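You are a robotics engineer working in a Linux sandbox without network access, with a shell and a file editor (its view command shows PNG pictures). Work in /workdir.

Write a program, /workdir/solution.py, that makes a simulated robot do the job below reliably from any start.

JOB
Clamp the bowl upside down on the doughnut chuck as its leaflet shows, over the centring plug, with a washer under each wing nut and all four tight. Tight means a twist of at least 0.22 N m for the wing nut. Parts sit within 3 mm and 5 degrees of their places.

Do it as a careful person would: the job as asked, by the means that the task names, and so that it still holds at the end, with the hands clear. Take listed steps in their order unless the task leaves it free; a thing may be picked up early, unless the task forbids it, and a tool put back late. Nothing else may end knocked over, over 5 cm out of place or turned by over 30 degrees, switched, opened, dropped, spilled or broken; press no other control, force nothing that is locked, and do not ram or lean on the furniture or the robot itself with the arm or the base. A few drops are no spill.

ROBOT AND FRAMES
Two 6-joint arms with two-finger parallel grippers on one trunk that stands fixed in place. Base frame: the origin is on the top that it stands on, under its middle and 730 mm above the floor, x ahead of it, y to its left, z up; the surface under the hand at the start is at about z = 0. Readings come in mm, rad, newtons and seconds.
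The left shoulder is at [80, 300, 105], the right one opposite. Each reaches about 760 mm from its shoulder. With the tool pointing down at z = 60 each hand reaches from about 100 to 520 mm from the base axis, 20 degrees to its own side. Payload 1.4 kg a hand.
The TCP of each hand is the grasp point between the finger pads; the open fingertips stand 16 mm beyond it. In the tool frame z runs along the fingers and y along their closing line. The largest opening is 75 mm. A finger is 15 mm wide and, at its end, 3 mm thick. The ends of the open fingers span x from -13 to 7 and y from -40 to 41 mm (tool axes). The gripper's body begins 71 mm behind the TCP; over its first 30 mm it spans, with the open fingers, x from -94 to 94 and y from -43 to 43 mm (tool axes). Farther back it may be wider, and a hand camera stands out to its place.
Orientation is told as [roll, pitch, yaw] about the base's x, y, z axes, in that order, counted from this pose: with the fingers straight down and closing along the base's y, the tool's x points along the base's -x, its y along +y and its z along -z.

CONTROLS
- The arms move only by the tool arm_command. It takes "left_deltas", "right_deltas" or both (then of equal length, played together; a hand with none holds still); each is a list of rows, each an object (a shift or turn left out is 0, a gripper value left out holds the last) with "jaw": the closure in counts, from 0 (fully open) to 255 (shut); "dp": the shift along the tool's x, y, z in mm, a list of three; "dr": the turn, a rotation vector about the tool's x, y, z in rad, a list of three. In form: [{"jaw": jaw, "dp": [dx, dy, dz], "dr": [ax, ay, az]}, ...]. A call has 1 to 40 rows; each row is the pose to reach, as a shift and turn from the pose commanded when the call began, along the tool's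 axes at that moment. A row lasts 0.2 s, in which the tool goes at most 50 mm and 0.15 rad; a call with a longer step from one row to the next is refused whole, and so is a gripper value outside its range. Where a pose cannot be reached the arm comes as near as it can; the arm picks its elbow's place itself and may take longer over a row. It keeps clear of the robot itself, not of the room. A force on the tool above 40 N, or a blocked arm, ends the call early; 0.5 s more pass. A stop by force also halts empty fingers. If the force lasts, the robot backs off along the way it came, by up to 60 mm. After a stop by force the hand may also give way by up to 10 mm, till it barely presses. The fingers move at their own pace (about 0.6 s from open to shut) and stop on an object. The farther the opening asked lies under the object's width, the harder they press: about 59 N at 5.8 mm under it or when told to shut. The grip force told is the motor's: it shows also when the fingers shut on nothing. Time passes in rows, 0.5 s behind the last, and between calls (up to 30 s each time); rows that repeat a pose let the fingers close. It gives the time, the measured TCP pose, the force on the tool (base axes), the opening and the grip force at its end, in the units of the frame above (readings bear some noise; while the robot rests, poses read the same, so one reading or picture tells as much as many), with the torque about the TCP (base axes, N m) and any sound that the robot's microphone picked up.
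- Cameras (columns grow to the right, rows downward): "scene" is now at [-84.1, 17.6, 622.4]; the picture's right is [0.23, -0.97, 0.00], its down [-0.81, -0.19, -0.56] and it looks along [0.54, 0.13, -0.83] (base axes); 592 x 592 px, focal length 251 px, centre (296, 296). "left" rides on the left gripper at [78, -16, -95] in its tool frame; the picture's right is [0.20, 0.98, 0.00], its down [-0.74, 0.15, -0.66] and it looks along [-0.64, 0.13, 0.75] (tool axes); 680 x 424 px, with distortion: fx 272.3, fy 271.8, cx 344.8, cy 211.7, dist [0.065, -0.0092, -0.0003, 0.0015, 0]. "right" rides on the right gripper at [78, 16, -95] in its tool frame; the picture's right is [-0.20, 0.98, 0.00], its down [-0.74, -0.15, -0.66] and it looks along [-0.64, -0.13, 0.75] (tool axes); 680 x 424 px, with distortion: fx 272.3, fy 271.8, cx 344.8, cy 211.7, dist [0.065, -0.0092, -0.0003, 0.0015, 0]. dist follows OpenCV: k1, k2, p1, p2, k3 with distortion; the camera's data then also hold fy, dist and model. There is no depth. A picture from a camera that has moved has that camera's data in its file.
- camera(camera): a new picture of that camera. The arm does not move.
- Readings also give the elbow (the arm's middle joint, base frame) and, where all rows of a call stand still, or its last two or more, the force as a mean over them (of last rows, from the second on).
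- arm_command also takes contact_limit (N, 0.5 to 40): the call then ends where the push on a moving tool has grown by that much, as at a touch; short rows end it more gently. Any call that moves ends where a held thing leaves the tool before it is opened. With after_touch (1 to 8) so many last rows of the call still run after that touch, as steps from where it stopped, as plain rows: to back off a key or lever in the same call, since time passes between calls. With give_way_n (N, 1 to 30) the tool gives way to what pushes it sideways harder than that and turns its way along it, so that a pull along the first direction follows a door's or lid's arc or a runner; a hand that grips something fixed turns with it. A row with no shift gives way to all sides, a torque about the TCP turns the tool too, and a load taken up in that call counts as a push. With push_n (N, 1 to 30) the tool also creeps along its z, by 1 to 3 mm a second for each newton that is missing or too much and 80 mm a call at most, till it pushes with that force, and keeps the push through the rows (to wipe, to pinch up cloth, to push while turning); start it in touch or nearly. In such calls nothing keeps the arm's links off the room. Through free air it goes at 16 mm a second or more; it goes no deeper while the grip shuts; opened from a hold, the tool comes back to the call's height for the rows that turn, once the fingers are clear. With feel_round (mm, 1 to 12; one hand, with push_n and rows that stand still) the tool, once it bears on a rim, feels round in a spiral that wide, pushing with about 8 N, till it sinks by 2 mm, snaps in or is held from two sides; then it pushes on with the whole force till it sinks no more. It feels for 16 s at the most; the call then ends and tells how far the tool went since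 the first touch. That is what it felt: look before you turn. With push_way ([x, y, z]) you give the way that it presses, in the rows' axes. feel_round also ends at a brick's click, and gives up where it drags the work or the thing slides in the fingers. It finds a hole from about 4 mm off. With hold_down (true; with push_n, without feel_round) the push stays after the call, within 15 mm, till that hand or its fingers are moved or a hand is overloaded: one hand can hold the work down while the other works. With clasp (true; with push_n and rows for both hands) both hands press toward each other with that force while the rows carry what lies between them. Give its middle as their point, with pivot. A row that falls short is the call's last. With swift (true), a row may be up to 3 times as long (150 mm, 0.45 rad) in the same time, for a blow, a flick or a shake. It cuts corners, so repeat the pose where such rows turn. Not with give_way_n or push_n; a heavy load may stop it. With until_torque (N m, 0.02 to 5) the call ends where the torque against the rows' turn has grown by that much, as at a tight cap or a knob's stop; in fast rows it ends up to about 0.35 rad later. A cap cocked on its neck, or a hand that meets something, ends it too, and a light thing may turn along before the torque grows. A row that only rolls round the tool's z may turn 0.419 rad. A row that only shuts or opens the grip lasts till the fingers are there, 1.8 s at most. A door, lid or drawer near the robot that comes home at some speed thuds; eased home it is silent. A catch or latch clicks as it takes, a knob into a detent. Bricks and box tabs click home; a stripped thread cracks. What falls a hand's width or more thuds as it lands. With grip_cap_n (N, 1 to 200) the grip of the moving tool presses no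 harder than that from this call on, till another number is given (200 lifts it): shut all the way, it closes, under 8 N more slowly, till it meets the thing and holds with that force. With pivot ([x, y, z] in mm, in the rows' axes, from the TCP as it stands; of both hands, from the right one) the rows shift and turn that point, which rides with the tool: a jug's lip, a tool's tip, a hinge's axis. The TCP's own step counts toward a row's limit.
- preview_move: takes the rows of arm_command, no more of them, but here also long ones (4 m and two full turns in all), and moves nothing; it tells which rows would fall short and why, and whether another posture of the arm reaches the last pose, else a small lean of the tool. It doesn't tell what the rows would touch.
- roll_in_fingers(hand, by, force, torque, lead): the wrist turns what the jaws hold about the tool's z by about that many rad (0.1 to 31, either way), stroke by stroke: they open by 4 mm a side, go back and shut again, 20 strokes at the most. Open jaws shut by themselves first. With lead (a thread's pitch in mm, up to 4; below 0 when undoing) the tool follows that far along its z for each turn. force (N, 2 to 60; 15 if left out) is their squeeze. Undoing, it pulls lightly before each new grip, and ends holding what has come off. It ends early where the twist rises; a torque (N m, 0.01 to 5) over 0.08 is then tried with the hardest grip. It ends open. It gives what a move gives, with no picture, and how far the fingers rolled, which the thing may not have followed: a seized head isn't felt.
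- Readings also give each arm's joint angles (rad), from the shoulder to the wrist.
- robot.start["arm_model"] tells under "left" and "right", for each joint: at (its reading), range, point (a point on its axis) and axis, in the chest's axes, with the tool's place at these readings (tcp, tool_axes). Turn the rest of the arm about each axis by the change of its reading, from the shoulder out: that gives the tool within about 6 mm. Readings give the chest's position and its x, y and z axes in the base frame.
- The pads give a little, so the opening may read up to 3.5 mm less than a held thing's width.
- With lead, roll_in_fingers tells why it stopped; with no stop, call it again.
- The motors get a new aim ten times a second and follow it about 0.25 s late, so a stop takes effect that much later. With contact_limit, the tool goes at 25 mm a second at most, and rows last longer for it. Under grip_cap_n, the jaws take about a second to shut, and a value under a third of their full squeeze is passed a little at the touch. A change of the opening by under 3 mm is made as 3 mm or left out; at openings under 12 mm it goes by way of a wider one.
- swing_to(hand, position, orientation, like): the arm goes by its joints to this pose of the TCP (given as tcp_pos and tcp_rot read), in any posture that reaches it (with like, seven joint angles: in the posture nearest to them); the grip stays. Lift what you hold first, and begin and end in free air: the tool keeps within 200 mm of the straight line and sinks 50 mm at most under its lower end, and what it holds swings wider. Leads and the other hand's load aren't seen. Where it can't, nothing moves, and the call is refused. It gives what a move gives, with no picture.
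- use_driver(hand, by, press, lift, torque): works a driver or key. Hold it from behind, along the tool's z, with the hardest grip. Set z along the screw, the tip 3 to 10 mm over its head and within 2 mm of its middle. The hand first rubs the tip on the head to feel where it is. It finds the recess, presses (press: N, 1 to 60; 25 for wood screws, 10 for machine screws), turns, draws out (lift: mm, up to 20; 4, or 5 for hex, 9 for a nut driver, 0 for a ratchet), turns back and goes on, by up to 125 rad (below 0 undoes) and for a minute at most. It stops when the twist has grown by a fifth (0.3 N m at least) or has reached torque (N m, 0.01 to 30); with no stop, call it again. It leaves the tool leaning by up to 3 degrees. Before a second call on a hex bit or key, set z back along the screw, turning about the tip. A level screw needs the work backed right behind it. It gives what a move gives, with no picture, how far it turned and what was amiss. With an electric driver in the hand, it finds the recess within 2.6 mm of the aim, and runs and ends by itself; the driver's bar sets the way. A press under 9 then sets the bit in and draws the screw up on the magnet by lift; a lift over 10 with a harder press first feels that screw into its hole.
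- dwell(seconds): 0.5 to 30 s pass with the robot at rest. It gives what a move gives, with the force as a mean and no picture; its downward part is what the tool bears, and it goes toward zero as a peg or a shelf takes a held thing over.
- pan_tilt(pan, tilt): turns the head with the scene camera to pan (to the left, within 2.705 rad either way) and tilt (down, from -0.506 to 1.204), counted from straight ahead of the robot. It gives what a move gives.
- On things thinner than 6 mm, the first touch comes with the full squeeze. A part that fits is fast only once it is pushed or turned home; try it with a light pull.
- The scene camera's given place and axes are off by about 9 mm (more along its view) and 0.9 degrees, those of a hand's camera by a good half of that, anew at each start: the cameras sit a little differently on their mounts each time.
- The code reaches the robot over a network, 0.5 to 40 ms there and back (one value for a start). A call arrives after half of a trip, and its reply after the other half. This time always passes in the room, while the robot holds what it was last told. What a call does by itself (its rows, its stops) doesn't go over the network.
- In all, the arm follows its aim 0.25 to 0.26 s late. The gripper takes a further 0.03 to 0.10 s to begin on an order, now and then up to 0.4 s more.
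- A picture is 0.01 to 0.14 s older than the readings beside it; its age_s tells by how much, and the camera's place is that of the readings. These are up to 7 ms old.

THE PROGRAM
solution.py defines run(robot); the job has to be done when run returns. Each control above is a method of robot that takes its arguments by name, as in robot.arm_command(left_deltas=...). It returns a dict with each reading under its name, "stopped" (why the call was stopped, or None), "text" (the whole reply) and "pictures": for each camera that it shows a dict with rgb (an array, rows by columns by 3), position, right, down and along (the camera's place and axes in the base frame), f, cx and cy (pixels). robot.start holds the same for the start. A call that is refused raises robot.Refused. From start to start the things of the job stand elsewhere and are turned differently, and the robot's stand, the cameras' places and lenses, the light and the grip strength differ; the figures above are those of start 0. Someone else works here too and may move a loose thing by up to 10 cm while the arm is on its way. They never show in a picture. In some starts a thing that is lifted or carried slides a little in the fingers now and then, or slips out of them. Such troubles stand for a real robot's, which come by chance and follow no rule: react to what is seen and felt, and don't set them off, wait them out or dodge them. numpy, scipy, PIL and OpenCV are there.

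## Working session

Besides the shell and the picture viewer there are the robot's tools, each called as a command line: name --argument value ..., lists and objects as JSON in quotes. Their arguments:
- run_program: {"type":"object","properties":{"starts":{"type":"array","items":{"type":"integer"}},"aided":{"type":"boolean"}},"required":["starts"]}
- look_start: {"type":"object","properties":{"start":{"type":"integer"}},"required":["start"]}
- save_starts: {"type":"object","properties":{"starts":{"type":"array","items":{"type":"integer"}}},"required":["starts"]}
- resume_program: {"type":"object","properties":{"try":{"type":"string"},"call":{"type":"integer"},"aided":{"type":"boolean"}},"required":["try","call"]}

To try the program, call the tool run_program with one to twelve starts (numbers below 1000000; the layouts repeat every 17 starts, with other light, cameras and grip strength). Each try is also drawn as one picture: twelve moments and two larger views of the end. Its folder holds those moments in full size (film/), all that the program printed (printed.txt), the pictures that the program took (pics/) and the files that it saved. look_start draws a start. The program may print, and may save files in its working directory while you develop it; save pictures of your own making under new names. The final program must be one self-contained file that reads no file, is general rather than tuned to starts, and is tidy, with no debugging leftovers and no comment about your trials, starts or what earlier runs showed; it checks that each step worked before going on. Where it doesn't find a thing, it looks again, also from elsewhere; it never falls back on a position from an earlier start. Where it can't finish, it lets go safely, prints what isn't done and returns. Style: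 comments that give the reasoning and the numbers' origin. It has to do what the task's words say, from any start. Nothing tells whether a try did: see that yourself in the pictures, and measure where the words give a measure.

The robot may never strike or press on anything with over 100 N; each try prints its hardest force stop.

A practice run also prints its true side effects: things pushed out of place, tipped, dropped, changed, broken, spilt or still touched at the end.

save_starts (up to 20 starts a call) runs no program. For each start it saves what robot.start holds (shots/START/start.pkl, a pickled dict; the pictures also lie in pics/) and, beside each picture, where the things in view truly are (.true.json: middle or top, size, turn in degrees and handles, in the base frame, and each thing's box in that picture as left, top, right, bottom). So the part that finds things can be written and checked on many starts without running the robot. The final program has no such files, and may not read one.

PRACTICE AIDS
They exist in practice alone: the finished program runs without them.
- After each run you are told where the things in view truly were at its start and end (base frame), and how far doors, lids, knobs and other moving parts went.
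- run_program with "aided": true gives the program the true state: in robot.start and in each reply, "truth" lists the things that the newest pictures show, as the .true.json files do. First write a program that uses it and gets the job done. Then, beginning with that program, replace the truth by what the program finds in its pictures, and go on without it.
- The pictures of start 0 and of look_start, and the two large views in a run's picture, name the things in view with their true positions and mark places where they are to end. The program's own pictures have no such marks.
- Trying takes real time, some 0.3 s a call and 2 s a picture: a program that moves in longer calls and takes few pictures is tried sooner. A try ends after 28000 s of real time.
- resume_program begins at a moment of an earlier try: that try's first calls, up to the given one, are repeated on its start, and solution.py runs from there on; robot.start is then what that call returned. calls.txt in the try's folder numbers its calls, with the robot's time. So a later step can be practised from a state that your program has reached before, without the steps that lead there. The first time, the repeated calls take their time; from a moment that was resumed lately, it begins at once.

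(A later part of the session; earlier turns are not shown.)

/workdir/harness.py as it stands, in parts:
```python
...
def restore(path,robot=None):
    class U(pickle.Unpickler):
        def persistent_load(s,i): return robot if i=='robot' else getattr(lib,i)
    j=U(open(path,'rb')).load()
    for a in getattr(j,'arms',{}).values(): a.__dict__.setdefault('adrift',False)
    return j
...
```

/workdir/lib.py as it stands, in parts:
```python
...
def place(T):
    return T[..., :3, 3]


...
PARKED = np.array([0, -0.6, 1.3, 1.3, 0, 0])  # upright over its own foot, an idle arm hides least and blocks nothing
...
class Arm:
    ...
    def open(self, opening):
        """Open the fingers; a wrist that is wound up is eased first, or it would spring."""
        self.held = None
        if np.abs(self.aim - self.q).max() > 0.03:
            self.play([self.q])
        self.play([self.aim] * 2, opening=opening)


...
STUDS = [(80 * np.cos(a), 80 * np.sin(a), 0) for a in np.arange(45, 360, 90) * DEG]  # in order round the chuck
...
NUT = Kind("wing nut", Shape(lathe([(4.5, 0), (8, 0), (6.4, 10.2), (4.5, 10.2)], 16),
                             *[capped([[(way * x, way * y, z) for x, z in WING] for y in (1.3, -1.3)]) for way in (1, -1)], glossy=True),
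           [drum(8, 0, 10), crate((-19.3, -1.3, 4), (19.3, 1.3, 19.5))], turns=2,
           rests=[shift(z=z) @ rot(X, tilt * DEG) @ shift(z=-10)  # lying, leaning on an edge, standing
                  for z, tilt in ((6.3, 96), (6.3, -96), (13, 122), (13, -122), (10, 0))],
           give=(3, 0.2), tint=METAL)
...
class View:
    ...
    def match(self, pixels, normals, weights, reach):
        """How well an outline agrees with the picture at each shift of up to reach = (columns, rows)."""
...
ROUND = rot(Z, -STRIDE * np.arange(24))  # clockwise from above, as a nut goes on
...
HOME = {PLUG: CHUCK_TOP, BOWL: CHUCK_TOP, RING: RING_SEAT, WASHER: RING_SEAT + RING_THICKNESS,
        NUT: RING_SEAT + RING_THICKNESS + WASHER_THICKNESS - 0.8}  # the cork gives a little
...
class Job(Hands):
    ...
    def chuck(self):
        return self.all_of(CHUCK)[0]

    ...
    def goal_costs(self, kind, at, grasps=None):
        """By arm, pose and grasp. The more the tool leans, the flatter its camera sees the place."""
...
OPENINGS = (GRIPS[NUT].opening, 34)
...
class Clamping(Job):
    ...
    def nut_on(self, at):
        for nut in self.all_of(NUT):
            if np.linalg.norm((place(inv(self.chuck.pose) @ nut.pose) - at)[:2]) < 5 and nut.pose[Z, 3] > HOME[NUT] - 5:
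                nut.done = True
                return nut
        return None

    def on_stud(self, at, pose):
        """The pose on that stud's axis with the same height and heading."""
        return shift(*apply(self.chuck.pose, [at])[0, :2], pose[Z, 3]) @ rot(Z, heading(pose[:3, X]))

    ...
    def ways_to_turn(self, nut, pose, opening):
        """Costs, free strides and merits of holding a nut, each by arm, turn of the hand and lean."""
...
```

```bash
cd /workdir; grep -n "drive\|SETBACK\|MARK next" runs/074_start90/log.txt | cut -c1-150 | head -80
```

```text
7:6 MARK next 1 after finding the chuck robot 9s cpu 20s
15:23 MARK next 2 after calibrating the left arm robot 88s cpu 22s
23:40 MARK next 3 after calibrating the right arm robot 177s cpu 53s
97:126 MARK next 4 after fitting the plug robot 418s cpu 77s
116:152 MARK next 5 after fitting the bowl robot 459s cpu 2s
134:173 MARK next 6 after fitting the ring robot 501s cpu 3s
149:189 MARK next 7 after fitting washer 1 robot 529s cpu 3s
164:206 MARK next 8 after fitting washer 2 robot 560s cpu 2s
179:223 MARK next 9 after fitting washer 3 robot 590s cpu 3s
194:243 MARK next 10 after fitting washer 4 robot 622s cpu 2s
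321:580 SETBACK the left arm stopped short (stopped in row 5 (left hand): the held thing left the tool; th
399:721 MARK next 11 after fitting the wing nuts robot 1738s cpu 156s
410:736 drive 0 15 False z 93.7 yaw -102 seen 0 None
434:763 drive 2 79 True z 94.3 yaw -7 seen 1 None
457:788 drive 1 78 True z 93.4 yaw 55 seen 1 None
462:793 SETBACK the fingers closed to 36 mm on the wing nut
490:826 drive 3 56 True z 94.8 yaw 87 seen 1 None
501:844 drive 0 15 False z 93.5 yaw -131 seen 1 None
505:848 drive 0 0 False z 93.8 yaw -106 seen 1 None
517:864 drive 0 15 False z 93.8 yaw -117 seen 1 None
531:879 drive 0 103 False z 93.5 yaw 140 seen 0 None
546:898 drive 0 118 False z 93.2 yaw 127 seen 0 None
559:919 drive 0 15 False z 93.5 yaw -136 seen 1 None
563:923 drive 0 0 False z 93.5 yaw -119 seen 1 None
576:938 drive 0 116 False z 93.4 yaw -116 seen 1 None
592:956 drive 0 3 False z 93.6 yaw -116 seen 1 None
604:969 drive 0 121 False z 93.1 yaw -113 seen 1 None
616:987 drive 0 15 False z 93.1 yaw -127 seen 0 None
635:1010 drive 0 96 False z 93.4 yaw -115 seen 1 None
648:1024 drive 0 127 False z 92.9 yaw 118 seen 0 None
654:1034 drive 0 0 False z 93.3 yaw -114 seen 1 None
667:1051 drive 0 123 False z 92.8 yaw 123 seen 0 None
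681:1072 drive 0 3 False z 92.7 yaw -127 seen 1 None
692:1085 drive 0 85 False z 92.4 yaw 149 seen 0 None
711:1108 drive 0 96 False z 92.1 yaw 156 seen 0 None
724:1129 drive 0 15 False z 92.9 yaw -118 seen 0 None
739:1154 drive 0 125 False z 93.3 yaw -111 seen 1 None
751:1171 drive 0 15 False z 93.5 yaw 43 seen 1 None
755:1175 drive 0 0 False z 93.5 yaw 66 seen 1 None
770:1195 drive 0 0 False z 93.4 yaw 70 seen 1 None
782:1213 drive 0 15 False z 93.3 yaw 53 seen 1 None
797:1230 drive 0 0 False z 93.5 yaw 60 seen 1 None
809:1243 drive 0 101 False z 93.7 yaw 62 seen 1 None
821:1256 drive 0 104 False z 93.6 yaw 67 seen 1 None
834:1272 drive 0 122 False z 93.4 yaw 60 seen 1 None
846:1287 drive 0 112 False z 93.0 yaw -51 seen 0 None
862:1313 drive 0 15 False z 94.0 yaw 59 seen 1 None
875:1330 drive 0 116 False z 93.6 yaw -58 seen 0 None
889:1352 drive 0 114 False z 93.4 yaw -61 seen 0 None
903:1370 drive 0 129 False z 92.9 yaw -64 seen 0 None
909:1380 drive 0 0 False z 93.2 yaw 51 seen 1 None
921:1397 drive 0 100 False z 93.2 yaw 62 seen 1 None
934:1414 drive 0 103 False z 93.7 yaw 72 seen 1 None
947:1432 drive 0 7 True z 94.1 yaw 64 seen 1 None
956:1447 drive 2 3 True z 95.0 yaw 9 seen 1 None
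974:1466 SETBACK the fingers have slipped off the wing nut
1004:1502 drive 1 104 True z 93.7 yaw 66 seen 1 None
1020:1519 drive 3 31 True z 94.7 yaw 73 seen 1 None
1032:1533 drive 0 125 False z 93.6 yaw -61 seen 0 None
1044:1548 drive 2 15 True z 95.2 yaw -1 seen 1 None
1052:1557 drive 1 29 True z 94.0 yaw 62 seen 1 None
1064:1571 drive 0 114 False z 93.5 yaw 67 seen 1 None
1078:1586 drive 0 112 False z 93.1 yaw -45 seen 0 None
1091:1607 drive 0 15 False z 93.8 yaw 54 seen 1 None
1104:1622 drive 0 103 False z 93.6 yaw 62 seen 1 None
1119:1639 drive 0 0 False z 93.8 yaw 66 seen 1 None
1132:1654 drive 0 99 False z 93.5 yaw -33 seen 0 None
1146:1674 drive 0 110 False z 92.3 yaw 66 seen 1 None
1160:1690 SETBACK the left arm stopped short (out of reach)
1164:1693 drive 0 74 False z 92.1 yaw -8 seen 0 None
1179:1712 drive 0 108 False z 93.2 yaw 72 seen 1 None
1188:1725 SETBACK the fingers closed to 3 mm on the wing nut
1202:1748 drive 0 15 False z 93.6 yaw 54 seen 1 None
1216:1767 drive 0 113 False z 93.6 yaw 63 seen 1 None
1228:1781 drive 0 107 False z 93.8 yaw 65 seen 1 None
1243:1801 drive 0 0 False z 93.8 yaw 71 seen 1 None
1257:1820 drive 0 15 False z 93.7 yaw 63 seen 1 None
1269:1834 drive 0 121 False z 93.3 yaw -59 seen 0 None
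1282:1851 drive 0 15 False z 93.5 yaw 64 seen 1 None
1295:1867 drive 0 114 False z 93.2 yaw 65 seen 1 None
```

```bash
cd /workdir; sed -n '606,621p;637,652p;670,683p;693,706p' runs/074_start66/log.txt | cut -c1-210
```

```text
1023 MARK shove robot 2263s
1025 look left bowl 0.61 ring 0.57 washe 0.73 wing  0.58 | miss
1026 settle in 0 
1027   push [ 0. -0. -0.] read [-9.9  4.3 -0.7] exerted [ 0.4 -0.1 -0.4 -0.1] tip [699.   18.5 105.7] [688.56  27.45 114.38] lean 58
1028   push [ 0. -0. -0.] read [-10.7   5.3  -0.6] exerted [ 0.6 -0.  -0.5 -0.1] tip [701.7  17.1 105.2] [691.2   26.11 113.86] lean 58
1029   push [ 0. -0. -0.] read [-12.2   6.5  -1.5] exerted [ 0.3  0.1 -0.3 -0. ] tip [704.   15.5 105.3] [693.56  24.42 113.98] lean 58
1030   push [ 0. -0. -0.] read [-11.4   5.4  -1.4] exerted [ 1.5 -0.7 -0.5  0. ] tip [704.5  15.8 100.7] [694.18  24.7  109.62] lean 57
1031   push [ 4.6 -2.3 -1.5] read [-11.3   4.   -3.1] exerted [ 2.1 -1.6  0.3  0. ] tip [707.6  16.2 102.4] [697.04  25.06 111.11] lean 58
1032   push [ 4.6 -2.3 -1.5] read [-13.8   7.4   0.7] exerted [ 5.1 -3.2 -2.   0. ] tip [708.9  15.5 102.8] [698.33  24.33 111.6 ] lean 57
1033   push [ 9.3 -4.5 -3. ] read [-12.3   5.7   3.2] exerted [ 8.8 -4.8 -2.8 -0. ] tip [710.   14.7 103. ] [699.49  23.57 111.72] lean 58
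1034   push [13.9 -6.8 -4.6] read [-16.7   9.5   3. ] exerted [13.1 -7.4 -4.8  0.1] tip [714.3  13.5 101.5] [703.7   22.36 110.13] lean 58
1035   push 0 read [14.7 -5.5  0.4] exerted [-2.4  0.6  1.9 -0. ] tip [707.3  15.7  96.9] [696.87  24.54 105.73] lean 57
1037 look left bowl 0.55 ring 0.53 washe 0.44 wing  0.52 | miss
1037 shove 2 19 False yaw 45 -> 35 seen 1 None
1037 drive 2 19 False z 94.5 yaw 35 seen 1 None
1037 MARK shove robot 2279s
1054 MARK shove robot 2296s
1056 look left bowl 0.58 ring 0.57 washe 0.71 wing  0.53 | miss
1058 settle in 1 
1059   push [ 0. -0. -0.] read [-5.1  1.3  0.1] exerted [ 0.1  0.4 -0.2 -0.1] tip [697.7  16.9 105.9] [687.12  25.76 114.61] lean 58
1060   push [ 0. -0. -0.] read [-6.2  2.3 -1. ] exerted [-0.4  0.5  0.1 -0.1] tip [700.6  17.2 105.1] [689.93  25.93 113.78] lean 58
1061   push [ 0. -0. -0.] read [-7.6  4.  -1. ] exerted [-2.2  1.1  0.9 -0. ] tip [701.5  14.7 104.9] [690.94  23.59 113.59] lean 58
1062   push [ 0. -0. -0.] read [ 6.7 -1.9  1.4] exerted [ 0.1  0.  -0.2  0. ] tip [704.5  14.2 105.3] [693.9   22.98 114.  ] lean 58
1063   push [ 0. -0. -0.] read [-9.2  3.4 -0.4] exerted [ 0.1 -0.  -0.1 -0. ] tip [705.6  13.2 103.2] [695.11  22.04 111.96] lean 57
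1064   push [ 4.6 -2.2 -1.5] read [-15.8   7.7  -1.9] exerted [ 2.9 -1.7 -0.9  0. ] tip [710.7  12.8 100.4] [700.01  21.55 109.09] lean 58
1065   push [ 4.6 -2.2 -1.5] read [-11.6   7.2   1.4] exerted [ 2.1 -1.9 -0.3  0.1] tip [710.9  12.9 100.5] [700.28  21.57 109.29] lean 57
1066   push [ 9.3 -4.5 -3. ] read [-3.   1.6  5.2] exerted [ 9.2 -5.2 -3.1  0.1] tip [711.3  12.4 100.8] [700.73  21.07 109.67] lean 57
1067   push 0 read [13.8 -5.1  1.2] exerted [-0.1 -0.3  0.7 -0. ] tip [705.3  14.7  98.4] [694.75  23.46 107.24] lean 57
1069 look left bowl 0.55 ring 0.53 wing  0.50 | miss
1069 shove 2 11 False yaw 35 -> 32 seen 1 None
1069 drive 2 11 False z 94.3 yaw 32 seen 1 None
1069 close look wing nut [692.46 111.42  94.11]
1087 MARK shove robot 2330s
1089 look left bowl 0.57 ring 0.55 washe 0.75 wing  0.51 | miss
1090 settle in 0 
1091   push [ 0. -0. -0.] read [-10.2   4.5  -0.6] exerted [ 0.1  0.2 -0.4 -0.1] tip [698.   17.1 106.2] [687.07  25.51 114.84] lean 58
1092   push [ 0. -0. -0.] read [-11.6   5.2  -2.2] exerted [-0.4  0.3 -0.1 -0. ] tip [700.8  16.3 105.3] [689.92  24.73 113.94] lean 58
1093   push [ 0. -0. -0.] read [-7.5  2.9 -1. ] exerted [ 0.1 -0.1 -0.4  0. ] tip [703.3  14.4 105.8] [692.42  22.88 114.42] lean 58
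1094   push [ 0. -0. -0.] read [-8.4  3.3 -0.9] exerted [ 0.3 -0.3 -0.4  0. ] tip [705.6  13.5 105.3] [694.74  21.96 113.97] lean 58
1095   push [ 0. -0. -0.] read [-1.5  1.5 -0.5] exerted [ 0.2 -0.5 -0.2  0. ] tip [706.7  14.  101.6] [695.87  22.33 110.47] lean 57
1096   push [ 4.7 -2.2 -1.5] read [ 1.  -0.3  2.5] exerted [ 3.1 -2.  -0.9 -0. ] tip [710.9  12.9 104.2] [699.86  21.3  112.79] lean 58
1097   push 0 read [ 8.4 -2.3  0. ] exerted [-0.8 -0.1  0.7 -0. ] tip [705.7  15.1 100.1] [694.82  23.48 108.89] lean 57
1099 look left bowl 0.54 ring 0.55 washe 0.44 wing  0.56 | miss
1099 shove 2 6 False yaw 32 -> 35 seen 1 None
1099 drive 2 6 False z 94.5 yaw 35 seen 1 None
1101 look left bowl 0.53 ring 0.49 washe 0.74 washe 0.52 wing  0.42 wing  0.53 | miss
1109 MARK shove robot 2357s
1111 look left bowl 0.62 ring 0.56 washe 0.73 wing  0.52 | miss
1113 settle in 1 
1114   push [ 0. -0. -0.] read [-8.   4.4 -0.6] exerted [-0.  -0.2 -0.3  0. ] tip [700.1  19.8 107.9] [689.58  28.79 116.51] lean 58
1115   push [ 4.6 -2.3 -1.5] read [-12.4   5.7  -1.6] exerted [ 0.1 -0.1  0.  -0.1] tip [704.2  14.9 103.8] [693.66  24.06 112.25] lean 59
1116   push [ 4.6 -2.3 -1.5] read [-13.    6.5  -2.1] exerted [-0.8  0.   0.5 -0. ] tip [710.3  13.5 102.8] [699.68  22.51 111.24] lean 59
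1117   push [ 4.6 -2.3 -1.5] read [-15.9   7.1  -1.5] exerted [ 2.5 -2.  -0.6  0. ] tip [711.   13.  102.8] [700.52  21.9  111.49] lean 58
1118   push [ 9.3 -4.6 -3. ] read [-20.   10.3   1.5] exerted [ 6.9 -4.3 -2.   0. ] tip [711.5  12.8 102.5] [701.01  21.75 111.23] lean 58
1119   push [13.9 -6.9 -4.6] read [-10.8   6.1   3.8] exerted [11.5 -6.7 -3.8  0.1] tip [713.3  12.1 102.5] [702.78  21.03 111.17] lean 58
1120   push 0 read [ 3.8 -1.7 -0.3] exerted [-2.5  0.8  2.1 -0. ] tip [705.1  14.4  97.2] [694.74  23.33 106.13] lean 57
1122 look left bowl 0.54 ring 0.53 washe 0.54 wing  0.53 | miss
1122 shove 2 10 False yaw 34 -> 33 seen 1 None
1122 drive 2 10 False z 94.3 yaw 33 seen 1 None
1122 MARK shove robot 2370s
```

```bash
cd /workdir; sed -n '570,586p;621,637p;652,670p;683,693p;706,722p;793,805p' runs/074_start66/log.txt | cut -c1-210
```

```text
979 MARK shove robot 2210s
982 look left bowl 0.57 ring 0.51 washe 0.66 wing  0.50 wing  0.49 | miss
987 settle in 4 
988   push [ 0.  0. -0.] read [ 2.5 -0.8  1.7] exerted [ 0.6  0.2  0.1 -0.1] tip [671.4 122.8 111.8] [657.55 118.8  119.35] lean 63
989   push [ 0.  0. -0.] read [-7.3  3.6 -1.4] exerted [ 0.7  0.6 -0.6 -0.1] tip [672.5 123.4 106. ] [658.68 119.43 113.67] lean 62
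990   push [ 5.1  0.5 -1.1] read [-11.8   4.2  -1.4] exerted [ 2.8  1.1 -0.7  0. ] tip [680.4 121.3 102.1] [666.45 117.7  109.71] lean 62
991   push [ 5.1  0.5 -1.1] read [-15.1   4.   -1.7] exerted [ 2.8  2.1 -0.  -0.1] tip [684.  119.3  97.6] [670.12 115.81 105.42] lean 61
992   push [ 5.1  0.5 -1.1] read [-10.3   0.9  -1.4] exerted [ 4.1  2.1  0.1 -0.1] tip [684.3 119.4  97.9] [670.49 115.93 105.87] lean 61
993   push [10.1  1.  -2.3] read [-18.3   3.2  -2. ] exerted [ 8.8  2.3 -0.5 -0.1] tip [685.2 119.2  98.8] [671.44 115.78 106.8 ] lean 61
994   push [15.2  1.5 -3.4] read [-18.7  -0.3  -1.3] exerted [13.5  2.7 -2.  -0. ] tip [686.  119.   98.9] [672.16 115.7  106.83] lean 61
995   push [20.2  2.  -4.5] read [-27.9   3.9  -0.3] exerted [19.3  2.8 -3.3  0.1] tip [686.5 119.3  98. ] [672.77 115.99 106.13] lean 60
996   push [25.3  2.5 -5.7] read [-21.6  -6.2   4.8] exerted [23.8  3.  -4.6  0.1] tip [686.9 120.3  96.6] [673.11 117.04 104.66] lean 60
997   > ['stopped in row 1 (left hand): the force on the tool passed its limit at 40 N (the readings are from after the stop); the commanded pose is now the measured one'] [0.485, 1.025, 0.0, 0.714, 0.522, 2.20
997 SETBACK the left arm stopped short (stopped in row 1 (left hand): the force on the tool passed its
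998   push 0 read [ 9.8 -8.1  0.5] exerted [-3.6  1.4  1.1 -0. ] tip [683.3 118.5  98.2] [669.27 115.09 105.89] lean 62
1000 look left wing  0.32 | miss
1000 shove 3 0 False yaw 141 -> 130 seen 1 None
1037 MARK shove robot 2279s
1039 look left bowl 0.50 ring 0.48 washe 0.68 wing  0.54 wing  0.50 | miss
1042 settle in 2 
1043   push [ 0.  0. -0.] read [-5.   1.7  0.4] exerted [ 0.3  0.5 -0.1 -0. ] tip [672.7 125.1 110.3] [658.72 121.27 117.88] lean 62
1044   push [ 0.  0. -0.] read [-9.6  6.1 -0.9] exerted [ 0.1  0.5 -0.8 -0.1] tip [673.8 126.3 105.1] [659.92 122.4  112.76] lean 62
1045   push [ 5.1  0.5 -1.2] read [ 5.  -5.3  1.5] exerted [ 2.8  1.4 -0.6 -0. ] tip [681.5 121.5  99.4] [667.56 118.06 107.15] lean 62
1046   push [ 5.1  0.5 -1.2] read [-3.3 -1.2 -0.9] exerted [ 3.5  2.1  0.1 -0.1] tip [683.5 120.9  96.4] [669.7  117.5  104.31] lean 61
1047   push [10.1  1.  -2.3] read [-0.5 -7.1  1.1] exerted [ 7.9  2.4 -0.5 -0. ] tip [684.9 119.8  98.3] [671.05 116.62 106.25] lean 61
1048   push [15.2  1.5 -3.5] read [-20.2   1.7  -1.6] exerted [12.6  2.8 -1.8 -0. ] tip [685.5 120.4  96.9] [671.64 117.21 104.96] lean 61
1049   push [20.2  1.9 -4.6] read [-19.2  -2.3   3.2] exerted [18.   3.1 -3.1  0. ] tip [685.9 120.4  96.8] [672.1  117.28 104.87] lean 60
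1050   push [25.3  2.4 -5.8] read [-27.5  -1.    3.1] exerted [22.6  3.5 -4.3 -0. ] tip [686.4 120.8  96.3] [672.61 117.69 104.36] lean 60
1051   push [30.4  2.9 -6.9] read [-32.6  -0.5   5.7] exerted [27.5  3.7 -5.9  0. ] tip [687.3 120.9  95.7] [673.44 117.81 103.78] lean 60
1052   push 0 read [12.9 -8.1 -0.3] exerted [-0.5  0.1  1.1  0. ] tip [677.5 126.4  97.9] [663.76 122.56 105.75] lean 61
1054 look left washe 0.44 wing  0.40 | miss
1054 shove 3 0 False yaw 131 -> 131 seen 0 None
1054 drive 3 0 False z 94.1 yaw 131 seen 0 None
1054 MARK shove robot 2296s
1069 close look wing nut [692.46 111.42  94.11]
1071 look left ring 0.69 washe 0.75 wing  0.46 | miss
1071 MARK shove robot 2314s
1073 look left bowl 0.51 ring 0.49 washe 0.60 wing  0.46 wing  0.29 | miss
1075 settle in 1 
1076   push [ 0.  0. -0.] read [-8.3  4.5 -1.5] exerted [ 0.2  0.4 -0.6 -0. ] tip [671.3 126.2 106.5] [657.47 122.21 114.17] lean 62
1077   push [ 5.1  0.5 -1.1] read [-9.1  2.7 -1.9] exerted [ 2.2  1.2 -0.2 -0.1] tip [677.6 123.8 101.2] [663.71 120.06 108.92] lean 62
1078   push [ 5.1  0.5 -1.1] read [-12.    3.2  -1.4] exerted [ 2.3  2.1 -0.2 -0.1] tip [681.3 122.3  98. ] [667.44 118.77 105.72] lean 62
1079   push [ 5.1  0.5 -1.1] read [-11.6   3.8  -2. ] exerted [ 2.8  2.4 -0.3 -0.2] tip [682.9 121.5  96.2] [669.07 117.95 104.01] lean 61
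1080   push [10.1  1.  -2.3] read [-6.7 -2.2 -1.1] exerted [ 6.8  2.9 -0.8 -0.1] tip [684.9 119.7  97.4] [670.97 116.42 105.29] lean 61
1081   push [15.2  1.5 -3.4] read [-20.1   0.6   1.8] exerted [12.5  3.2 -2.1 -0.1] tip [685.3 120.6  96. ] [671.47 117.25 103.95] lean 61
1082   push [20.2  2.  -4.6] read [-25.5   0.4   1.5] exerted [17.4  3.4 -3.2 -0.1] tip [686.1 120.7  96. ] [672.22 117.43 104.01] lean 61
1083   push [25.3  2.5 -5.7] read [-32.6   1.2   2.8] exerted [23.5  3.5 -4.6  0. ] tip [686.5 121.   95.5] [672.75 117.73 103.64] lean 60
1084   push [30.4  3.  -6.8] read [-31.   -3.3   4.8] exerted [28.7  3.7 -5.6  0. ] tip [687.  121.7  96. ] [673.25 118.44 104.07] lean 60
1085   push 0 read [ 9.5 -5.1  0.5] exerted [ 0.5 -0.3  1.1  0.1] tip [676.4 128.5  99. ] [662.75 124.46 106.96] lean 61
1087 look left washe 0.59 wing  0.45 wing  0.50 | miss
1087 shove 3 0 False yaw 131 -> 141 seen 1 None
1087 drive 3 0 False z 94.2 yaw 141 seen 1 None
1087 MARK shove robot 2330s
1101 look left bowl 0.53 ring 0.49 washe 0.74 washe 0.52 wing  0.42 wing  0.53 | miss
1102 settle in 0 
1102 reach left turn 19 lean 77.5
1103 shut 13.7 50.4 [686.37 119.69 105.9 ] lean 78
1104   turn 4 twist 0.43 0.28 z 93.4 [687.38 120.86 105.88] lean 77
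1105   turn 4 twist 0.46 0.07 z 93.6 [687.96 120.88 106.15] lean 77
1106   turn 7 twist 0.53 -0.01 z 93.4 [689.04 121.26 105.89] lean 77
1106 stroke left 15 -> 15 z 94.1 twist 0.53 -0.01 w 14.1
1109 look left bowl 0.52 washe 0.72 washe 0.46 wing  0.48 wing  0.49 wing  0.42 | miss
1109 drive 3 15 False z 94.0 yaw 126 seen 1 None
1109 MARK shove robot 2357s
1122 MARK shove robot 2370s
1124 look left bowl 0.47 ring 0.46 washe 0.70 wing  0.50 wing  0.53 | miss
1129 settle in 4 
1130   push [ 0.  0. -0.] read [ 1.   0.2 -0.2] exerted [-0.   0.5 -0.1 -0.1] tip [672.4 125.7 106.4] [658.62 121.69 114.07] lean 62
1131   push [ 5.1  0.5 -1.1] read [-10.3   3.7  -0.8] exerted [ 2.1  0.8 -0.6  0. ] tip [679.9 124.8 104.1] [665.96 121.14 111.68] lean 62
1132   push [ 5.1  0.5 -1.1] read [-13.    5.2  -2.6] exerted [ 2.7  1.8  0.2 -0.1] tip [684.1 122.3  96.9] [670.24 118.7  104.75] lean 61
1133   push [ 5.1  0.5 -1.1] read [-12.7   3.6  -1.4] exerted [ 3.9  2.   0.1 -0.1] tip [684.2 122.6  97.2] [670.44 119.01 105.21] lean 61
1134   push [10.1  1.  -2.3] read [-13.3   0.4  -0.2] exerted [ 8.6  2.3 -0.8 -0.1] tip [684.8 123.4  97.7] [671.02 119.83 105.61] lean 61
1135   push [15.2  1.5 -3.4] read [-19.   -0.8   0.6] exerted [13.1  2.7 -2.2 -0.1] tip [685.4 123.8  96.9] [671.64 120.25 104.88] lean 61
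1136   push [20.2  2.  -4.6] read [-12.9  -7.3   5.2] exerted [18.2  3.1 -3.6 -0. ] tip [685.8 124.   96.1] [672.06 120.52 104.12] lean 61
1137   push [25.3  2.6 -5.7] read [-30.9   0.3   3.5] exerted [23.5  3.3 -5.   0. ] tip [686.5 124.4  95.2] [672.82 120.89 103.21] lean 60
1138   push [30.4  3.1 -6.9] read [-22.5  -6.8   8. ] exerted [28.7  3.6 -6.1  0. ] tip [687.  125.3  95.8] [673.32 121.77 103.86] lean 60
1139   push 0 read [ 9.8 -4.7  0. ] exerted [ 1.  -0.4  1.2  0.1] tip [677.7 129.2  98.7] [664.07 125.04 106.68] lean 61
1141 look left washe 0.54 wing  0.44 wing  0.52 | miss
1141 shove 3 12 False yaw 126 -> 133 seen 1 None
1141 drive 3 12 False z 94.1 yaw 133 seen 1 None
1141 MARK shove robot 2388s
1224 MARK shove robot 2468s
1226 look left bowl 0.50 ring 0.47 washe 0.66 wing  0.48 wing  0.55 | miss
1227 settle in 0 
1228   push [ 0.  0. -0.] read [-11.5   5.6  -1.3] exerted [ 0.1  0.3 -0.1 -0. ] tip [672.  125.3 107.7] [658.31 120.87 115.33] lean 62
1229   push [ 0.  0. -0.] read [-5.6  2.7 -0.5] exerted [ 0.4  0.5 -1.  -0. ] tip [672.9 125.1 106.5] [659.22 120.68 114.12] lean 62
1230   push [ 5.1  0.6 -1.1] read [-11.7   4.3  -1.2] exerted [ 2.5  0.8 -0.6  0.1] tip [681.5 122.9 104.2] [667.65 118.85 111.81] lean 62
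1231   push [ 5.1  0.6 -1.1] read [-0.2 -3.1  1. ] exerted [ 3.1  2.2 -0.2 -0.1] tip [684.6 121.5 100.6] [670.8  117.51 108.37] lean 62
1232   push [ 5.1  0.6 -1.1] read [-10.9   1.   -0.8] exerted [ 3.9  2.3 -0.4 -0.1] tip [684.8 121.6 100.1] [671.09 117.58 107.96] lean 61
1233   push [10.1  1.2 -2.2] read [-3.  -6.1  4.3] exerted [ 9.5  2.4 -1.3 -0. ] tip [685.6 122.2 101. ] [671.93 118.22 108.85] lean 61
1234   push [15.2  1.8 -3.3] read [-15.3  -2.7   0.5] exerted [13.6  3.  -1.6  0. ] tip [689.9 117.6 105.9] [676.   114.05 113.7 ] lean 61
1235   push [15.2  1.8 -3.3] read [ 5.7 -2.2  2. ] exerted [-0.9 -0.3  1.6 -0.2] tip [719.  149.8 110.3] [704.72 145.76 117.05] lean 66
1235 SETBACK out of the left arm's reach
1237 MARK shove robot 2483s
```

```bash
cd /workdir; sed -n '491,531p;564,604p' runs/074_start90/log.txt | cut -c1-210
```

```text
831 look left ring 0.72 bowl 0.63 washe 0.54 washe 0.73 wing  0.46 wing  0.42 wing  0.57 | miss ring 
835 settle in 3 
835 reach left turn 7 lean 70.0
836 shut 13.8 54.2 [ 151.85 -319.39  106.83] lean 70
837   turn 4 twist 0.28 0.37 z 92.4 [ 152.65 -319.82  106.78] lean 69
838   turn 4 twist 0.47 0.35 z 92.3 [ 153.17 -320.36  106.71] lean 69
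839   turn 4 twist 0.45 0.27 z 92.3 [ 153.93 -320.64  106.8 ] lean 69
840   turn 3 twist 0.51 0.27 z 92.3 [ 154.39 -321.21  106.74] lean 69
840 stroke left 15 -> 15 z 93.5 twist 0.51 0.27 w 14.1
844 look left ring 0.71 bowl 0.62 washe 0.59 washe 0.76 washe 0.49 wing  0.46 wing  0.50 wing  0.31 | miss ring 
844 drive 0 15 False z 93.5 yaw -131 seen 1 None
844 MARK shove robot 1906s
848 look left ring 0.73 bowl 0.50 leafl 0.51 chuck 0.49 washe 0.57 wing  0.47 wing  0.38 wing  0.49 | miss ring 
848 shove 0 0 False yaw -131 -> -106 seen 1 None
848 drive 0 0 False z 93.8 yaw -106 seen 1 None
852 look left ring 0.83 bowl 0.51 washe 0.56 washe 0.50 wing  0.42 wing  0.54 wing  0.53 | miss ring  washe
853   > ['left hand out of reach, approached as far as the arm can: row 6 (row 6: the arm would meet the other arm; short by 4.0 mm and 0.0 rad)'] [1.264, 0.745, 0.0, 1.363, -0.337, 0.726, -0.262] [-0.017, -0.6
855   > ['left hand out of reach, approached as far as the arm can: row 1 (row 1: the arm would meet the other arm; short by 3.0 mm and 0.0 rad)'] [1.264, 0.749, 0.0, 1.365, -0.356, 0.724, -0.264] [-0.017, -0.6
857 settle in 3 
857 reach left turn 7 lean 77.5
858 shut 13.2 54.3 [ 152.68 -318.8   106.66] lean 78
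859   turn 4 twist 0.31 0.34 z 94.1 [ 154.26 -319.37  106.56] lean 77
860   turn 4 twist 0.54 0.26 z 93.9 [ 154.75 -319.97  106.4 ] lean 77
861   turn 7 twist 0.87 0.25 z 94.1 [ 156.29 -321.56  106.56] lean 77
861 stroke left 15 -> 15 z 94.0 twist 0.87 0.25 w 13.8
864 look left ring 0.79 bowl 0.44 washe 0.53 wing  0.46 wing  0.50 | miss ring  washe washe
864 drive 0 15 False z 93.8 yaw -117 seen 1 None
864 MARK shove robot 1931s
868 look left ring 0.72 bowl 0.53 leafl 0.52 chuck 0.44 washe 0.47 washe 0.48 wing  0.36 wing  0.41 | miss ring  washe washe wing 
869 settle in 0 
870   push [ 0. -0. -0.] read [ 0.6 -2.2  0.2] exerted [-0.2 -1.  -0.5  0.1] tip [ 157.7 -307.2  105.8] [ 156.8  -293.72  114.92] lean 56
871   push [ 0. -0. -0.] read [-0.3  6.8 -1.2] exerted [-0.2  0.1 -0.3 -0. ] tip [ 156.7 -309.4  104.9] [ 155.89 -295.93  114.09] lean 56
872   push [ 0. -0. -0.] read [-0.6  5.4  0.3] exerted [-0.2 -0.5 -0.5  0.1] tip [ 157.8 -311.5  104.4] [ 156.94 -298.11  113.64] lean 56
873   push [ 0. -0. -0.] read [ 0.2  6.3 -1.4] exerted [-0.1 -0.6 -0.6 -0. ] tip [ 157.6 -314.3  106. ] [ 156.82 -300.84  115.13] lean 56
874   push [ 0. -0. -0.] read [-0.6  5.3 -1.9] exerted [-0.2  0.6 -0.2  0. ] tip [ 158.1 -316.2  104.5] [ 157.23 -302.73  113.59] lean 56
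875   push [ 0.4 -5.  -1.6] read [-0.7  4.9  0.5] exerted [-0.4 -1.8 -0.9  0.1] tip [ 159.8 -325.1  105. ] [ 158.9  -311.48  113.88] lean 57
876   push [ 0.4 -5.  -1.6] read [-0.2  7.7 -1.6] exerted [-0.5 -1.2 -0.8  0. ] tip [ 160.4 -335.1  106. ] [ 159.44 -321.37  114.8 ] lean 57
877   push 0 read [ 0.3  2.  -0.8] exerted [-1.   3.9  2.1  0.1] tip [ 159.8 -331.5  108.3] [ 158.88 -317.89  117.34] lean 56
879 look left ring 0.73 bowl 0.53 leafl 0.50 washe 0.58 washe 0.64 wing  0.43 wing  0.38 wing  0.54 | miss ring  washe washe wing 
879 shove 0 103 False yaw -117 -> 140 seen 0 None
879 drive 0 103 False z 93.5 yaw 140 seen 0 None
923 MARK shove robot 2025s
927 look left ring 0.72 bowl 0.48 leafl 0.56 chuck 0.58 washe 0.46 wing  0.41 | miss ring  wing 
929 settle in 1 
930   push [ 0. -0. -0.] read [-0.6 -1.   0.7] exerted [ 0.   0.3 -0.1 -0. ] tip [ 156.  -304.5  106.1] [ 155.79 -291.01  115.23] lean 56
931   push [ 0.3 -5.  -1.6] read [-0.5  6.9 -0.2] exerted [ 0.3 -3.5 -1.3  0. ] tip [ 156.4 -308.4  103.6] [ 156.23 -294.86  112.76] lean 56
932   push [ 0.3 -5.  -1.6] read [-1.7  7.8 -0.4] exerted [-0.2 -2.4 -0.6  0. ] tip [ 158.7 -313.5  101.2] [ 158.38 -300.04  110.29] lean 56
933   push [ 0.3 -5.  -1.6] read [-1.1  6.8 -0.2] exerted [-0.5 -1.2 -0.5  0. ] tip [ 159.4 -320.6  104.5] [ 159.05 -306.99  113.43] lean 57
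934   push [ 0.3 -5.  -1.6] read [-1.7 10.6 -1.8] exerted [-0.6  0.4 -0.1  0. ] tip [ 160.4 -330.   105.6] [ 160.03 -316.27  114.31] lean 58
935   push [ 0.3 -5.  -1.6] read [-1.6  8.2 -2. ] exerted [-0.5  0.  -0.4  0. ] tip [ 159.2 -340.   106.4] [ 158.91 -326.25  115.14] lean 58
936   push 0 read [ 1.1 -5.  -0.4] exerted [-0.4  2.7  1.1 -0. ] tip [ 158.8 -336.5  109. ] [ 158.49 -322.89  117.95] lean 57
938 look left ring 0.69 bowl 0.53 leafl 0.51 washe 0.65 washe 0.56 wing  0.40 wing  0.54 wing  0.33 wing  0.47 | miss ring 
938 shove 0 116 False yaw -119 -> -116 seen 1 None
938 drive 0 116 False z 93.4 yaw -116 seen 1 None
938 MARK shove robot 2039s
942 look left ring 0.71 bowl 0.59 leafl 0.55 chuck 0.49 washe 0.54 wing  0.47 wing  0.47 wing  0.49 | miss ring 
944 settle in 1 
945   push [ 0. -0. -0.] read [-1.9  6.6 -1.2] exerted [ 0.2  0.3 -0.1 -0.1] tip [ 153.7 -304.1  104.7] [ 152.87 -290.66  113.86] lean 56
946   push [ 0.5 -5.  -1.6] read [-0.3  2.  -0.5] exerted [ 0.1 -2.1 -0.3  0. ] tip [ 155.1 -309.    97.7] [ 154.23 -295.62  106.96] lean 56
947   push [ 0.5 -5.  -1.6] read [-0.7  6.8  0.5] exerted [ 0.1 -4.1 -0.9  0.1] tip [ 154.7 -309.4   96.9] [ 153.86 -296.14  106.32] lean 55
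948   push [  0.9 -10.   -3.2] read [-0.5  7.4 -1.1] exerted [ 0.2 -5.6  0.1 -0. ] tip [ 157.6 -311.9  100.2] [ 156.51 -298.52  109.41] lean 56
949   push [  0.9 -10.   -3.2] read [-2.  17.4  1.1] exerted [ 0.4 -8.6 -2.6 -0. ] tip [ 157.6 -312.2   99. ] [ 156.59 -298.86  108.32] lean 55
950   push [  1.4 -14.9  -4.8] read [-1.1 18.8  0.7] exerted [  0.6 -11.8  -2.5  -0. ] tip [ 157.7 -312.6   99.5] [ 156.69 -299.22  108.81] lean 55
951   push [  1.8 -19.9  -6.4] read [-2.8 23.6  3.4] exerted [  0.9 -17.2  -4.6   0.1] tip [ 158.1 -312.6   99.1] [ 157.04 -299.32  108.41] lean 55
952   push [  2.3 -24.9  -8. ] read [-2.7 22.1  4.5] exerted [  1.2 -21.8  -5.6   0.1] tip [ 158.3 -312.9   99.4] [ 157.28 -299.6   108.78] lean 55
953   push [  2.7 -29.9  -9.6] read [-2.  29.5  7.7] exerted [  1.6 -26.5  -7.4   0.1] tip [ 158.6 -313.2   98.5] [ 157.51 -299.84  107.86] lean 55
954   push 0 read [ 0.7 -0.4 -0.3] exerted [-0.1  0.3  1.3 -0. ] tip [ 154.7 -305.7   98.6] [ 153.83 -292.42  108.07] lean 55
956 look left ring 0.73 bowl 0.49 leafl 0.55 chuck 0.56 washe 0.48 washe 0.43 wing  0.48 wing  0.49 wing  0.49 | miss ring 
956 shove 0 3 False yaw -116 -> -116 seen 1 None
956 drive 0 3 False z 93.6 yaw -116 seen 1 None
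956 MARK shove robot 2057s
960 look left ring 0.71 bowl 0.50 leafl 0.56 chuck 0.53 washe 0.44 washe 0.51 wing  0.49 wing  0.42 wing  0.43 | miss ring 
961 settle in 0 
962   push [ 0. -0. -0.] read [-1.4  9.1 -2.2] exerted [ 0.2 -0.  -0.2 -0.1] tip [ 153.7 -304.   104.5] [ 152.81 -290.59  113.75] lean 56
963   push [ 0.5 -5.  -1.6] read [-0.5  0.9  0.4] exerted [ 0.1 -1.8 -0.9 -0. ] tip [ 157.3 -312.8  106.7] [ 156.15 -299.14  115.57] lean 57
964   push [ 0.5 -5.  -1.6] read [-0.4  7.4 -0.8] exerted [-0.6 -0.  -0.3  0. ] tip [ 158.6 -321.1  106.1] [ 157.43 -307.38  114.87] lean 57
965   push [ 0.5 -5.  -1.6] read [-1.   9.9 -2.9] exerted [-0.8 -0.1 -0.5  0. ] tip [ 160.  -331.3  107.4] [ 158.78 -317.59  116.13] lean 58
966   push [ 0.5 -5.  -1.6] read [-1.   6.3 -1.6] exerted [-0.9  1.6  0.4  0.1] tip [ 158.7 -341.5  105.9] [ 157.63 -327.71  114.54] lean 58
967   push 0 read [-1.   4.4 -2.3] exerted [-0.7  3.2  1.1  0.1] tip [ 157.4 -338.3  107.7] [ 156.48 -324.75  116.67] lean 57
969 look left ring 0.70 bowl 0.51 leafl 0.47 washe 0.64 washe 0.51 wing  0.46 wing  0.46 wing  0.34 wing  0.39 | miss ring 
969 shove 0 121 False yaw -116 -> -113 seen 1 None
969 drive 0 121 False z 93.1 yaw -113 seen 1 None
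```

```bash
cd /workdir; cat > t77.py <<'EOF'
import re,glob,sys
for f in sorted(glob.glob('runs/0[67]*/log.txt')):
    out=[];tw=[]
    for l in open(f):
        m=re.match(r'\d+   turn (-?\d+) twist (\S+) (\S+)',l)
        if m and int(m[1])>0: tw.append(min(float(m[2]),float(m[3])-.07))
        if re.match(r'\d+ (spin|shove|MARK next)',l): tw=[]
        m=re.match(r'\d+ drive (\d) (-?\d+) (\w+)',l)
        if m: out.append(f"{m[1]}:{m[2]}{m[3][0]}"+(f"({tw[-1]:.2f})" if tw and m[3]=='False' else '')); tw=[]
    if out: print(f[5:16],' '.join(out[:22]))
EOF
python3 t77.py; sed -n 100,131p src/e_parts.py; grep -n "BOWL =\|RING =\|NUT =\|PITCH\|STUDS =" -A1 src/e_parts.py | head -40
```

```text
069_start40 0:180F(0.30) 2:43T 1:107T 3:120F(0.29) 0:15T 2:3T 1:7T 3:-1T
069_start41 0:158T 2:11T 1:180F(0.04) 3:90F(0.07) 0:7T 2:7T 1:180F(0.24) 3:75F(0.10) 0:11T 2:7T 1:31T 3:99T 0:-1T 2:7T 1:11T
070_start44 0:180F(0.05) 2:180F(0.05) 1:180F(0.05) 3:120F(0.05) 0:180F(0.10) 2:162T 1:180F(0.20) 3:75F(0.05) 0:23T 2:19T 1:43T 3:105F(0.20) 0:15T 2:11T 1:-1T 3:59T 0:39T 2:7T 1:-1T 3:39T 0:27T 2:7T
070_start46 0:167T 2:55T 1:162T 3:90F(0.09) 0:7T 2:35T 1:7T 3:60F(0.20) 0:7T 2:120F(0.37) 1:11T 3:51T 0:-1T 2:76T 1:-1T 3:27T 0:-1T 2:7T 1:3T
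071_start51 0:60F(-0.10) 2:60F(-0.37) 1:75F(0.07) 3:15F(0.15) 0:3T 2:7T 1:45F(0.11) 3:55F 0:3T 2:26F 1:15F(0.13) 3:38F 0:-1T 2:113F 1:130T 3:-1T 0:7T 2:30T 1:3T 3:3T 0:-1T
072_start48 0:99T 2:15T 1:159T 3:15T 0:3T 2:7T
073_start73 0:30F(0.07) 2:180F(0.09) 1:180F(0.08) 3:180F(0.15) 0:15F(0.13) 2:146T 1:155T 3:23T 0:92F 2:35T 1:11T 3:19T 0:14F 2:7T 1:11T 3:11T 0:18F 2:7T 1:7T 3:7T 0:18F 2:-1T
074_start66 0:75F(0.09) 2:36F 1:70T 3:30F(0.47) 0:60F(0.18) 2:30F(0.05) 3:0F 0:45F(0.25) 2:15F(0.11) 3:0F 0:26T 2:19F 3:0F 2:11F 3:0F 2:6F 3:15F(-0.08) 2:10F 3:12F 2:8F 3:21F 2:7F
074_start90 0:15F(0.24) 2:79T 1:78T 3:56T 0:15F(0.20) 0:0F 0:15F(0.18) 0:103F 0:118F 0:15F(0.20) 0:0F 0:116F 0:3F 0:121F 0:15F(0.37) 0:96F 0:127F 0:0F 0:123F 0:3F 0:85F 0:96F
    return shift(z=lowest - depth) @ pointing(0, leans) @ shift(-along, 0, -TIP)


class Grip:
    """How a kind is held. A family of grasps is (tool poses in the thing's frame, the width that the fingers read, cost)."""

    def __init__(self, families, spare, squeeze, mass):
        self.grasps = np.vstack([poses for poses, _, _ in families])
        self.widths, self.costs = np.vstack([np.tile(rest, (len(poses), 1)) for poses, *rest in families]).T
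        self.openings, self.opening = self.widths + spare, self.widths[0] + spare
        self.squeeze, self.mass = squeeze, mass


# At a little over 50 degrees the camera meets the bench, so the steps are finer there.
LEANS = np.r_[np.arange(-27.5, 41, 7.5), 46, 50.5, 56, np.arange(62.5, 86, 7.5)]
QUARTER = rot(Z, np.pi / 2)
SPAN, BOSS = 37.8, 13.0  # what the fingers read across a nut's wings and across its boss
FROM_ABOVE = shift(z=WING_TIP) @ QUARTER @ pinch(LEANS, 11)
GRIPS = {
    PLUG: Grip([(shift(z=18) @ pinch(LEANS, 7.5), 31, 0)], spare=21, squeeze=40, mass=0.06),   # by its knob
    BOWL: Grip([(shift(z=52) @ pinch(LEANS, 6.5), 47.5, 0)], spare=20, squeeze=45, mass=0.1),  # by its foot
    # By its wall, between two holes and either way round. Fingers that reached deeper would meet the bowl.
    RING: Grip([(rot(Z, a * DEG) @ shift(0, 69.7, 9) @ rot(Z, way) @ pinch(LEANS, 4.5), 49.8, 0)
                for a in (-22, -11, 0, 11, 22) for way in (0, np.pi)], spare=18, squeeze=55, mass=0.17),
    # By its rim: deep in the fingers where there is room below it, with the very tips on a bare top.
    WASHER: Grip([(shift(z=1) @ pinch(LEANS, depth), 22.9, cost) for depth, cost in ((5.5, 0), (1.5, 3))],
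                 spare=13, squeeze=50, mass=0.006),
    # Standing or lying by the tips of its wings; lying also along its boss, to get it out of a corner.
    NUT: Grip([(FROM_ABOVE, SPAN, 0)]
              + [(shift(z=WING_TIP) @ rot(X, tilt * DEG) @ QUARTER @ pinch(np.arange(-35, 46, 8), 5.5), SPAN, 0) for tilt in (96, -96)]
              + [(shift(z=6) @ rot(X, tilt * DEG) @ pinch((-35, -25, -10, 10, 30, 45), 5), BOSS, 2) for tilt in (90, -90)],
              spare=15, squeeze=25, mass=0.012)}
31:STUDS = [(80 * np.cos(a), 80 * np.sin(a), 0) for a in np.arange(45, 360, 90) * DEG]  # in order round the chuck
32-PEGS = [(x, -24, 0) for x in (-84, -28, 28, 84)]
--
36:PITCH = 1.25     # M8
37-
--
46:BOWL = Kind("bowl", Shape(lathe([(0, 0), (61.5, 0), (60.5, 10), (57.5, 20), (52.2, 29), (44.5, 37), (32.5, 43), (22.6, 44),
47-                                 (24.5, 56), (0, 56)], 36)),
--
51:RING = Kind("ring", Shape(lathe([(47, 0), (95, 0), (95, 12), (47, 12)], 48), lathe([(44.4, 4), (47, 4), (47, 12), (44, 12)], 32),
52-                          *[rod(4.5, 11, 12.02, 12, at) for at in STUDS]),
--
55:NUT = Kind("wing nut", Shape(lathe([(4.5, 0), (8, 0), (6.4, 10.2), (4.5, 10.2)], 16),
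56-                             *[capped([[(way * x, way * y, z) for x, z in WING] for y in (1.3, -1.3)]) for way in (1, -1)], glossy=True),
```

```bash
cd /workdir; cat > t78.py <<'EOF'
import numpy as np
from scipy.optimize import minimize,brentq
a=np.arange(48)*2*np.pi/48; B=np.c_[np.ones(48),46*np.cos(a),46*np.sin(a)]/[1,80,80]
s=np.radians([45,135,225,315]); S=np.c_[np.ones(4),np.cos(s),np.sin(s)]
def F(d,c,ks=30):
    K=1.6/c/48
    e=lambda x:.5*K*np.sum(np.maximum(B@x,0)**2)+.5*ks*np.sum(np.maximum(d-S@x,0)**2)+1e-5*x@x
    g=lambda x:K*B.T@np.maximum(B@x,0)-ks*S.T@np.maximum(d-S@x,0)+2e-5*x
    x=minimize(e,np.zeros(3),jac=g,method='BFGS',options=dict(gtol=1e-7)).x
    return ks*np.maximum(d-S@x,0)
def drive(d,k,f,c):
    def r(v): e=d.copy(); e[k]=v; return F(e,c)[k]-f
    if r(d[k])<0: d[k]=brentq(r,d[k],5,xtol=1e-3)
for hard in ([0],[0,3]):
  for c in (.1,.25,.5):
    for stall in (.04,.12):
      row=[]
      for h in (0,.5,1,1.5,2.5):
        d=np.zeros(4)-.1
        for k in hard: d[(k+2)%4]=-h
        for k in hard: drive(d,k,stall,c)
        for _ in range(6):
            for k in (0,2,1,3):
                if k not in hard: drive(d,k,.37,c)
        row.append(F(d,c)[hard].round(2))
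      print(hard,c,stall,*row)
EOF
python3 t78.py
```

```text
[0] 0.1 0.04 [0.13] [0.38] [0.38] [0.38] [0.37]
[0] 0.1 0.12 [0.17] [0.53] [0.53] [0.53] [0.53]
[0] 0.25 0.04 [0.11] [0.22] [0.22] [0.22] [0.22]
[0] 0.25 0.12 [0.14] [0.33] [0.37] [0.37] [0.37]
[0] 0.5 0.04 [0.06] [0.12] [0.12] [0.12] [0.12]
[0] 0.5 0.12 [0.08] [0.16] [0.25] [0.25] [0.25]
[0, 3] 0.1 0.04 [0.19 0.2 ] [0.52 0.21] [0.77 0.15] [0.91 0.18] [1.04 0.3 ]
[0, 3] 0.1 0.12 [0.22 0.25] [0.59 0.41] [0.87 0.4 ] [1.01 0.43] [1.12 0.52]
[0, 3] 0.25 0.04 [0.15 0.22] [0.29 0.28] [0.41 0.26] [0.51 0.25] [0.67 0.24]
[0, 3] 0.25 0.12 [0.18 0.26] [0.34 0.42] [0.48 0.44] [0.6  0.45] [0.75 0.48]
[0, 3] 0.5 0.04 [0.1  0.24] [0.16 0.3 ] [0.22 0.31] [0.28 0.3 ] [0.39 0.3 ]
[0, 3] 0.5 0.12 [0.12 0.28] [0.2  0.37] [0.28 0.45] [0.35 0.47] [0.48 0.48]
```

```bash
cd /workdir; cat > t79.py <<'EOF'
from harness import *
import glob,sys
for run in sys.argv[1:]:
    f=sorted(glob.glob(f'runs/{run}/st/mark*.pkl'),key=lambda s:int(s.split('mark')[1][:-4]))[-1]
    j=restore(f); l,r=j.arms.values(); l.other,r.other=r,l
    for a in j.arms.values(): a.unlucky=[]; a.q=PARKED.copy(); a.held=None
    out=[]
    for at in STUDS:
        nut=j.nut_on(at)
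        if nut is None: out.append(None); continue
        t=time.time(); foot=j.on_stud(at,nut.pose)
        m=[[j.ways_to_turn(nut,foot@ROUND[k],o)[2].max() for k in range(12)] for o in OPENINGS]
        out.append(f"{j.goal_costs(NUT,at).min():.1f} {np.isfinite(m).any(0).sum()}/12 worst {np.max(m,0).min():.0f} best {np.max(m):.0f}")
    print(run,place(j.chuck.pose)[:2].round(),out,round(HOME[NUT],2))
EOF
ls -d runs/0[567]*/st | sed 's/runs.//;s/.st$//' | tr '\n' ' '; python3 t79.py 074_start66 074_start90 071_start51 072_start48 070_start44 070_start46 069_start40 069_start41 2>&1 | cut -c1-220
```

```text
050_start30 051_start30 052_start17 052_start32 053_start28 054_start30 055_start17 056_start17 057_start32 058_start17 059_start17 060_start36 060_start42 061_start39 061_start45 063_start34 063_start49 064_start49 065_start49 066_start49 067_start49 068_start49 069_start40 069_start41 070_start44 070_start46 071_start51 071_start56 072_start48 072_start73 073_start50 073_start73 074_start66 074_start90 074_start66 [636.  54.] ['7.2 12/12 worst -9 best 5', '9.5 12/12 worst -4 best 4', '25.0 6/12 worst -inf best -2', '20.9 6/12 worst -inf best -1'] 93.2
074_start90 [ 204. -387.] ['19.3 2/12 worst -inf best -7', '1.3 12/12 worst -7 best 8', '1.0 12/12 worst 4 best 12', '1.0 12/12 worst 3 best 11'] 93.2
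071_start51 [636.  53.] ['7.3 12/12 worst -9 best 5', '9.5 12/12 worst -4 best 4', '24.9 6/12 worst -inf best -2', '21.2 6/12 worst -inf best -2'] 93.2
072_start48 [ 304. -387.] ['1.1 12/12 worst 4 best 12', '1.1 12/12 worst 3 best 11', '1.0 12/12 worst 5 best 12', '1.1 12/12 worst 3 best 11'] 93.2
070_start44 [ 354. -137.] ['1.0 12/12 worst 7 best 12', '1.0 12/12 worst 5 best 12', '1.1 12/12 worst 2 best 10', '2.4 12/12 worst 2 best 9'] 93.2
070_start46 [ 355. -135.] ['1.1 12/12 worst 6 best 11', '1.0 12/12 worst 4 best 12', '1.7 12/12 worst -2 best 8', '3.1 12/12 worst 1 best 8'] 93.2
069_start40 [ 354. -134.] ['1.1 12/12 worst 6 best 11', '1.0 12/12 worst 4 best 12', '1.7 12/12 worst -1 best 9', '3.1 12/12 worst 2 best 8'] 93.2
069_start41 [ 356. -135.] ['1.0 12/12 worst 6 best 12', '1.0 12/12 worst 5 best 12', '1.1 12/12 worst 3 best 11', '2.3 12/12 worst 2 best 9'] 93.2
```

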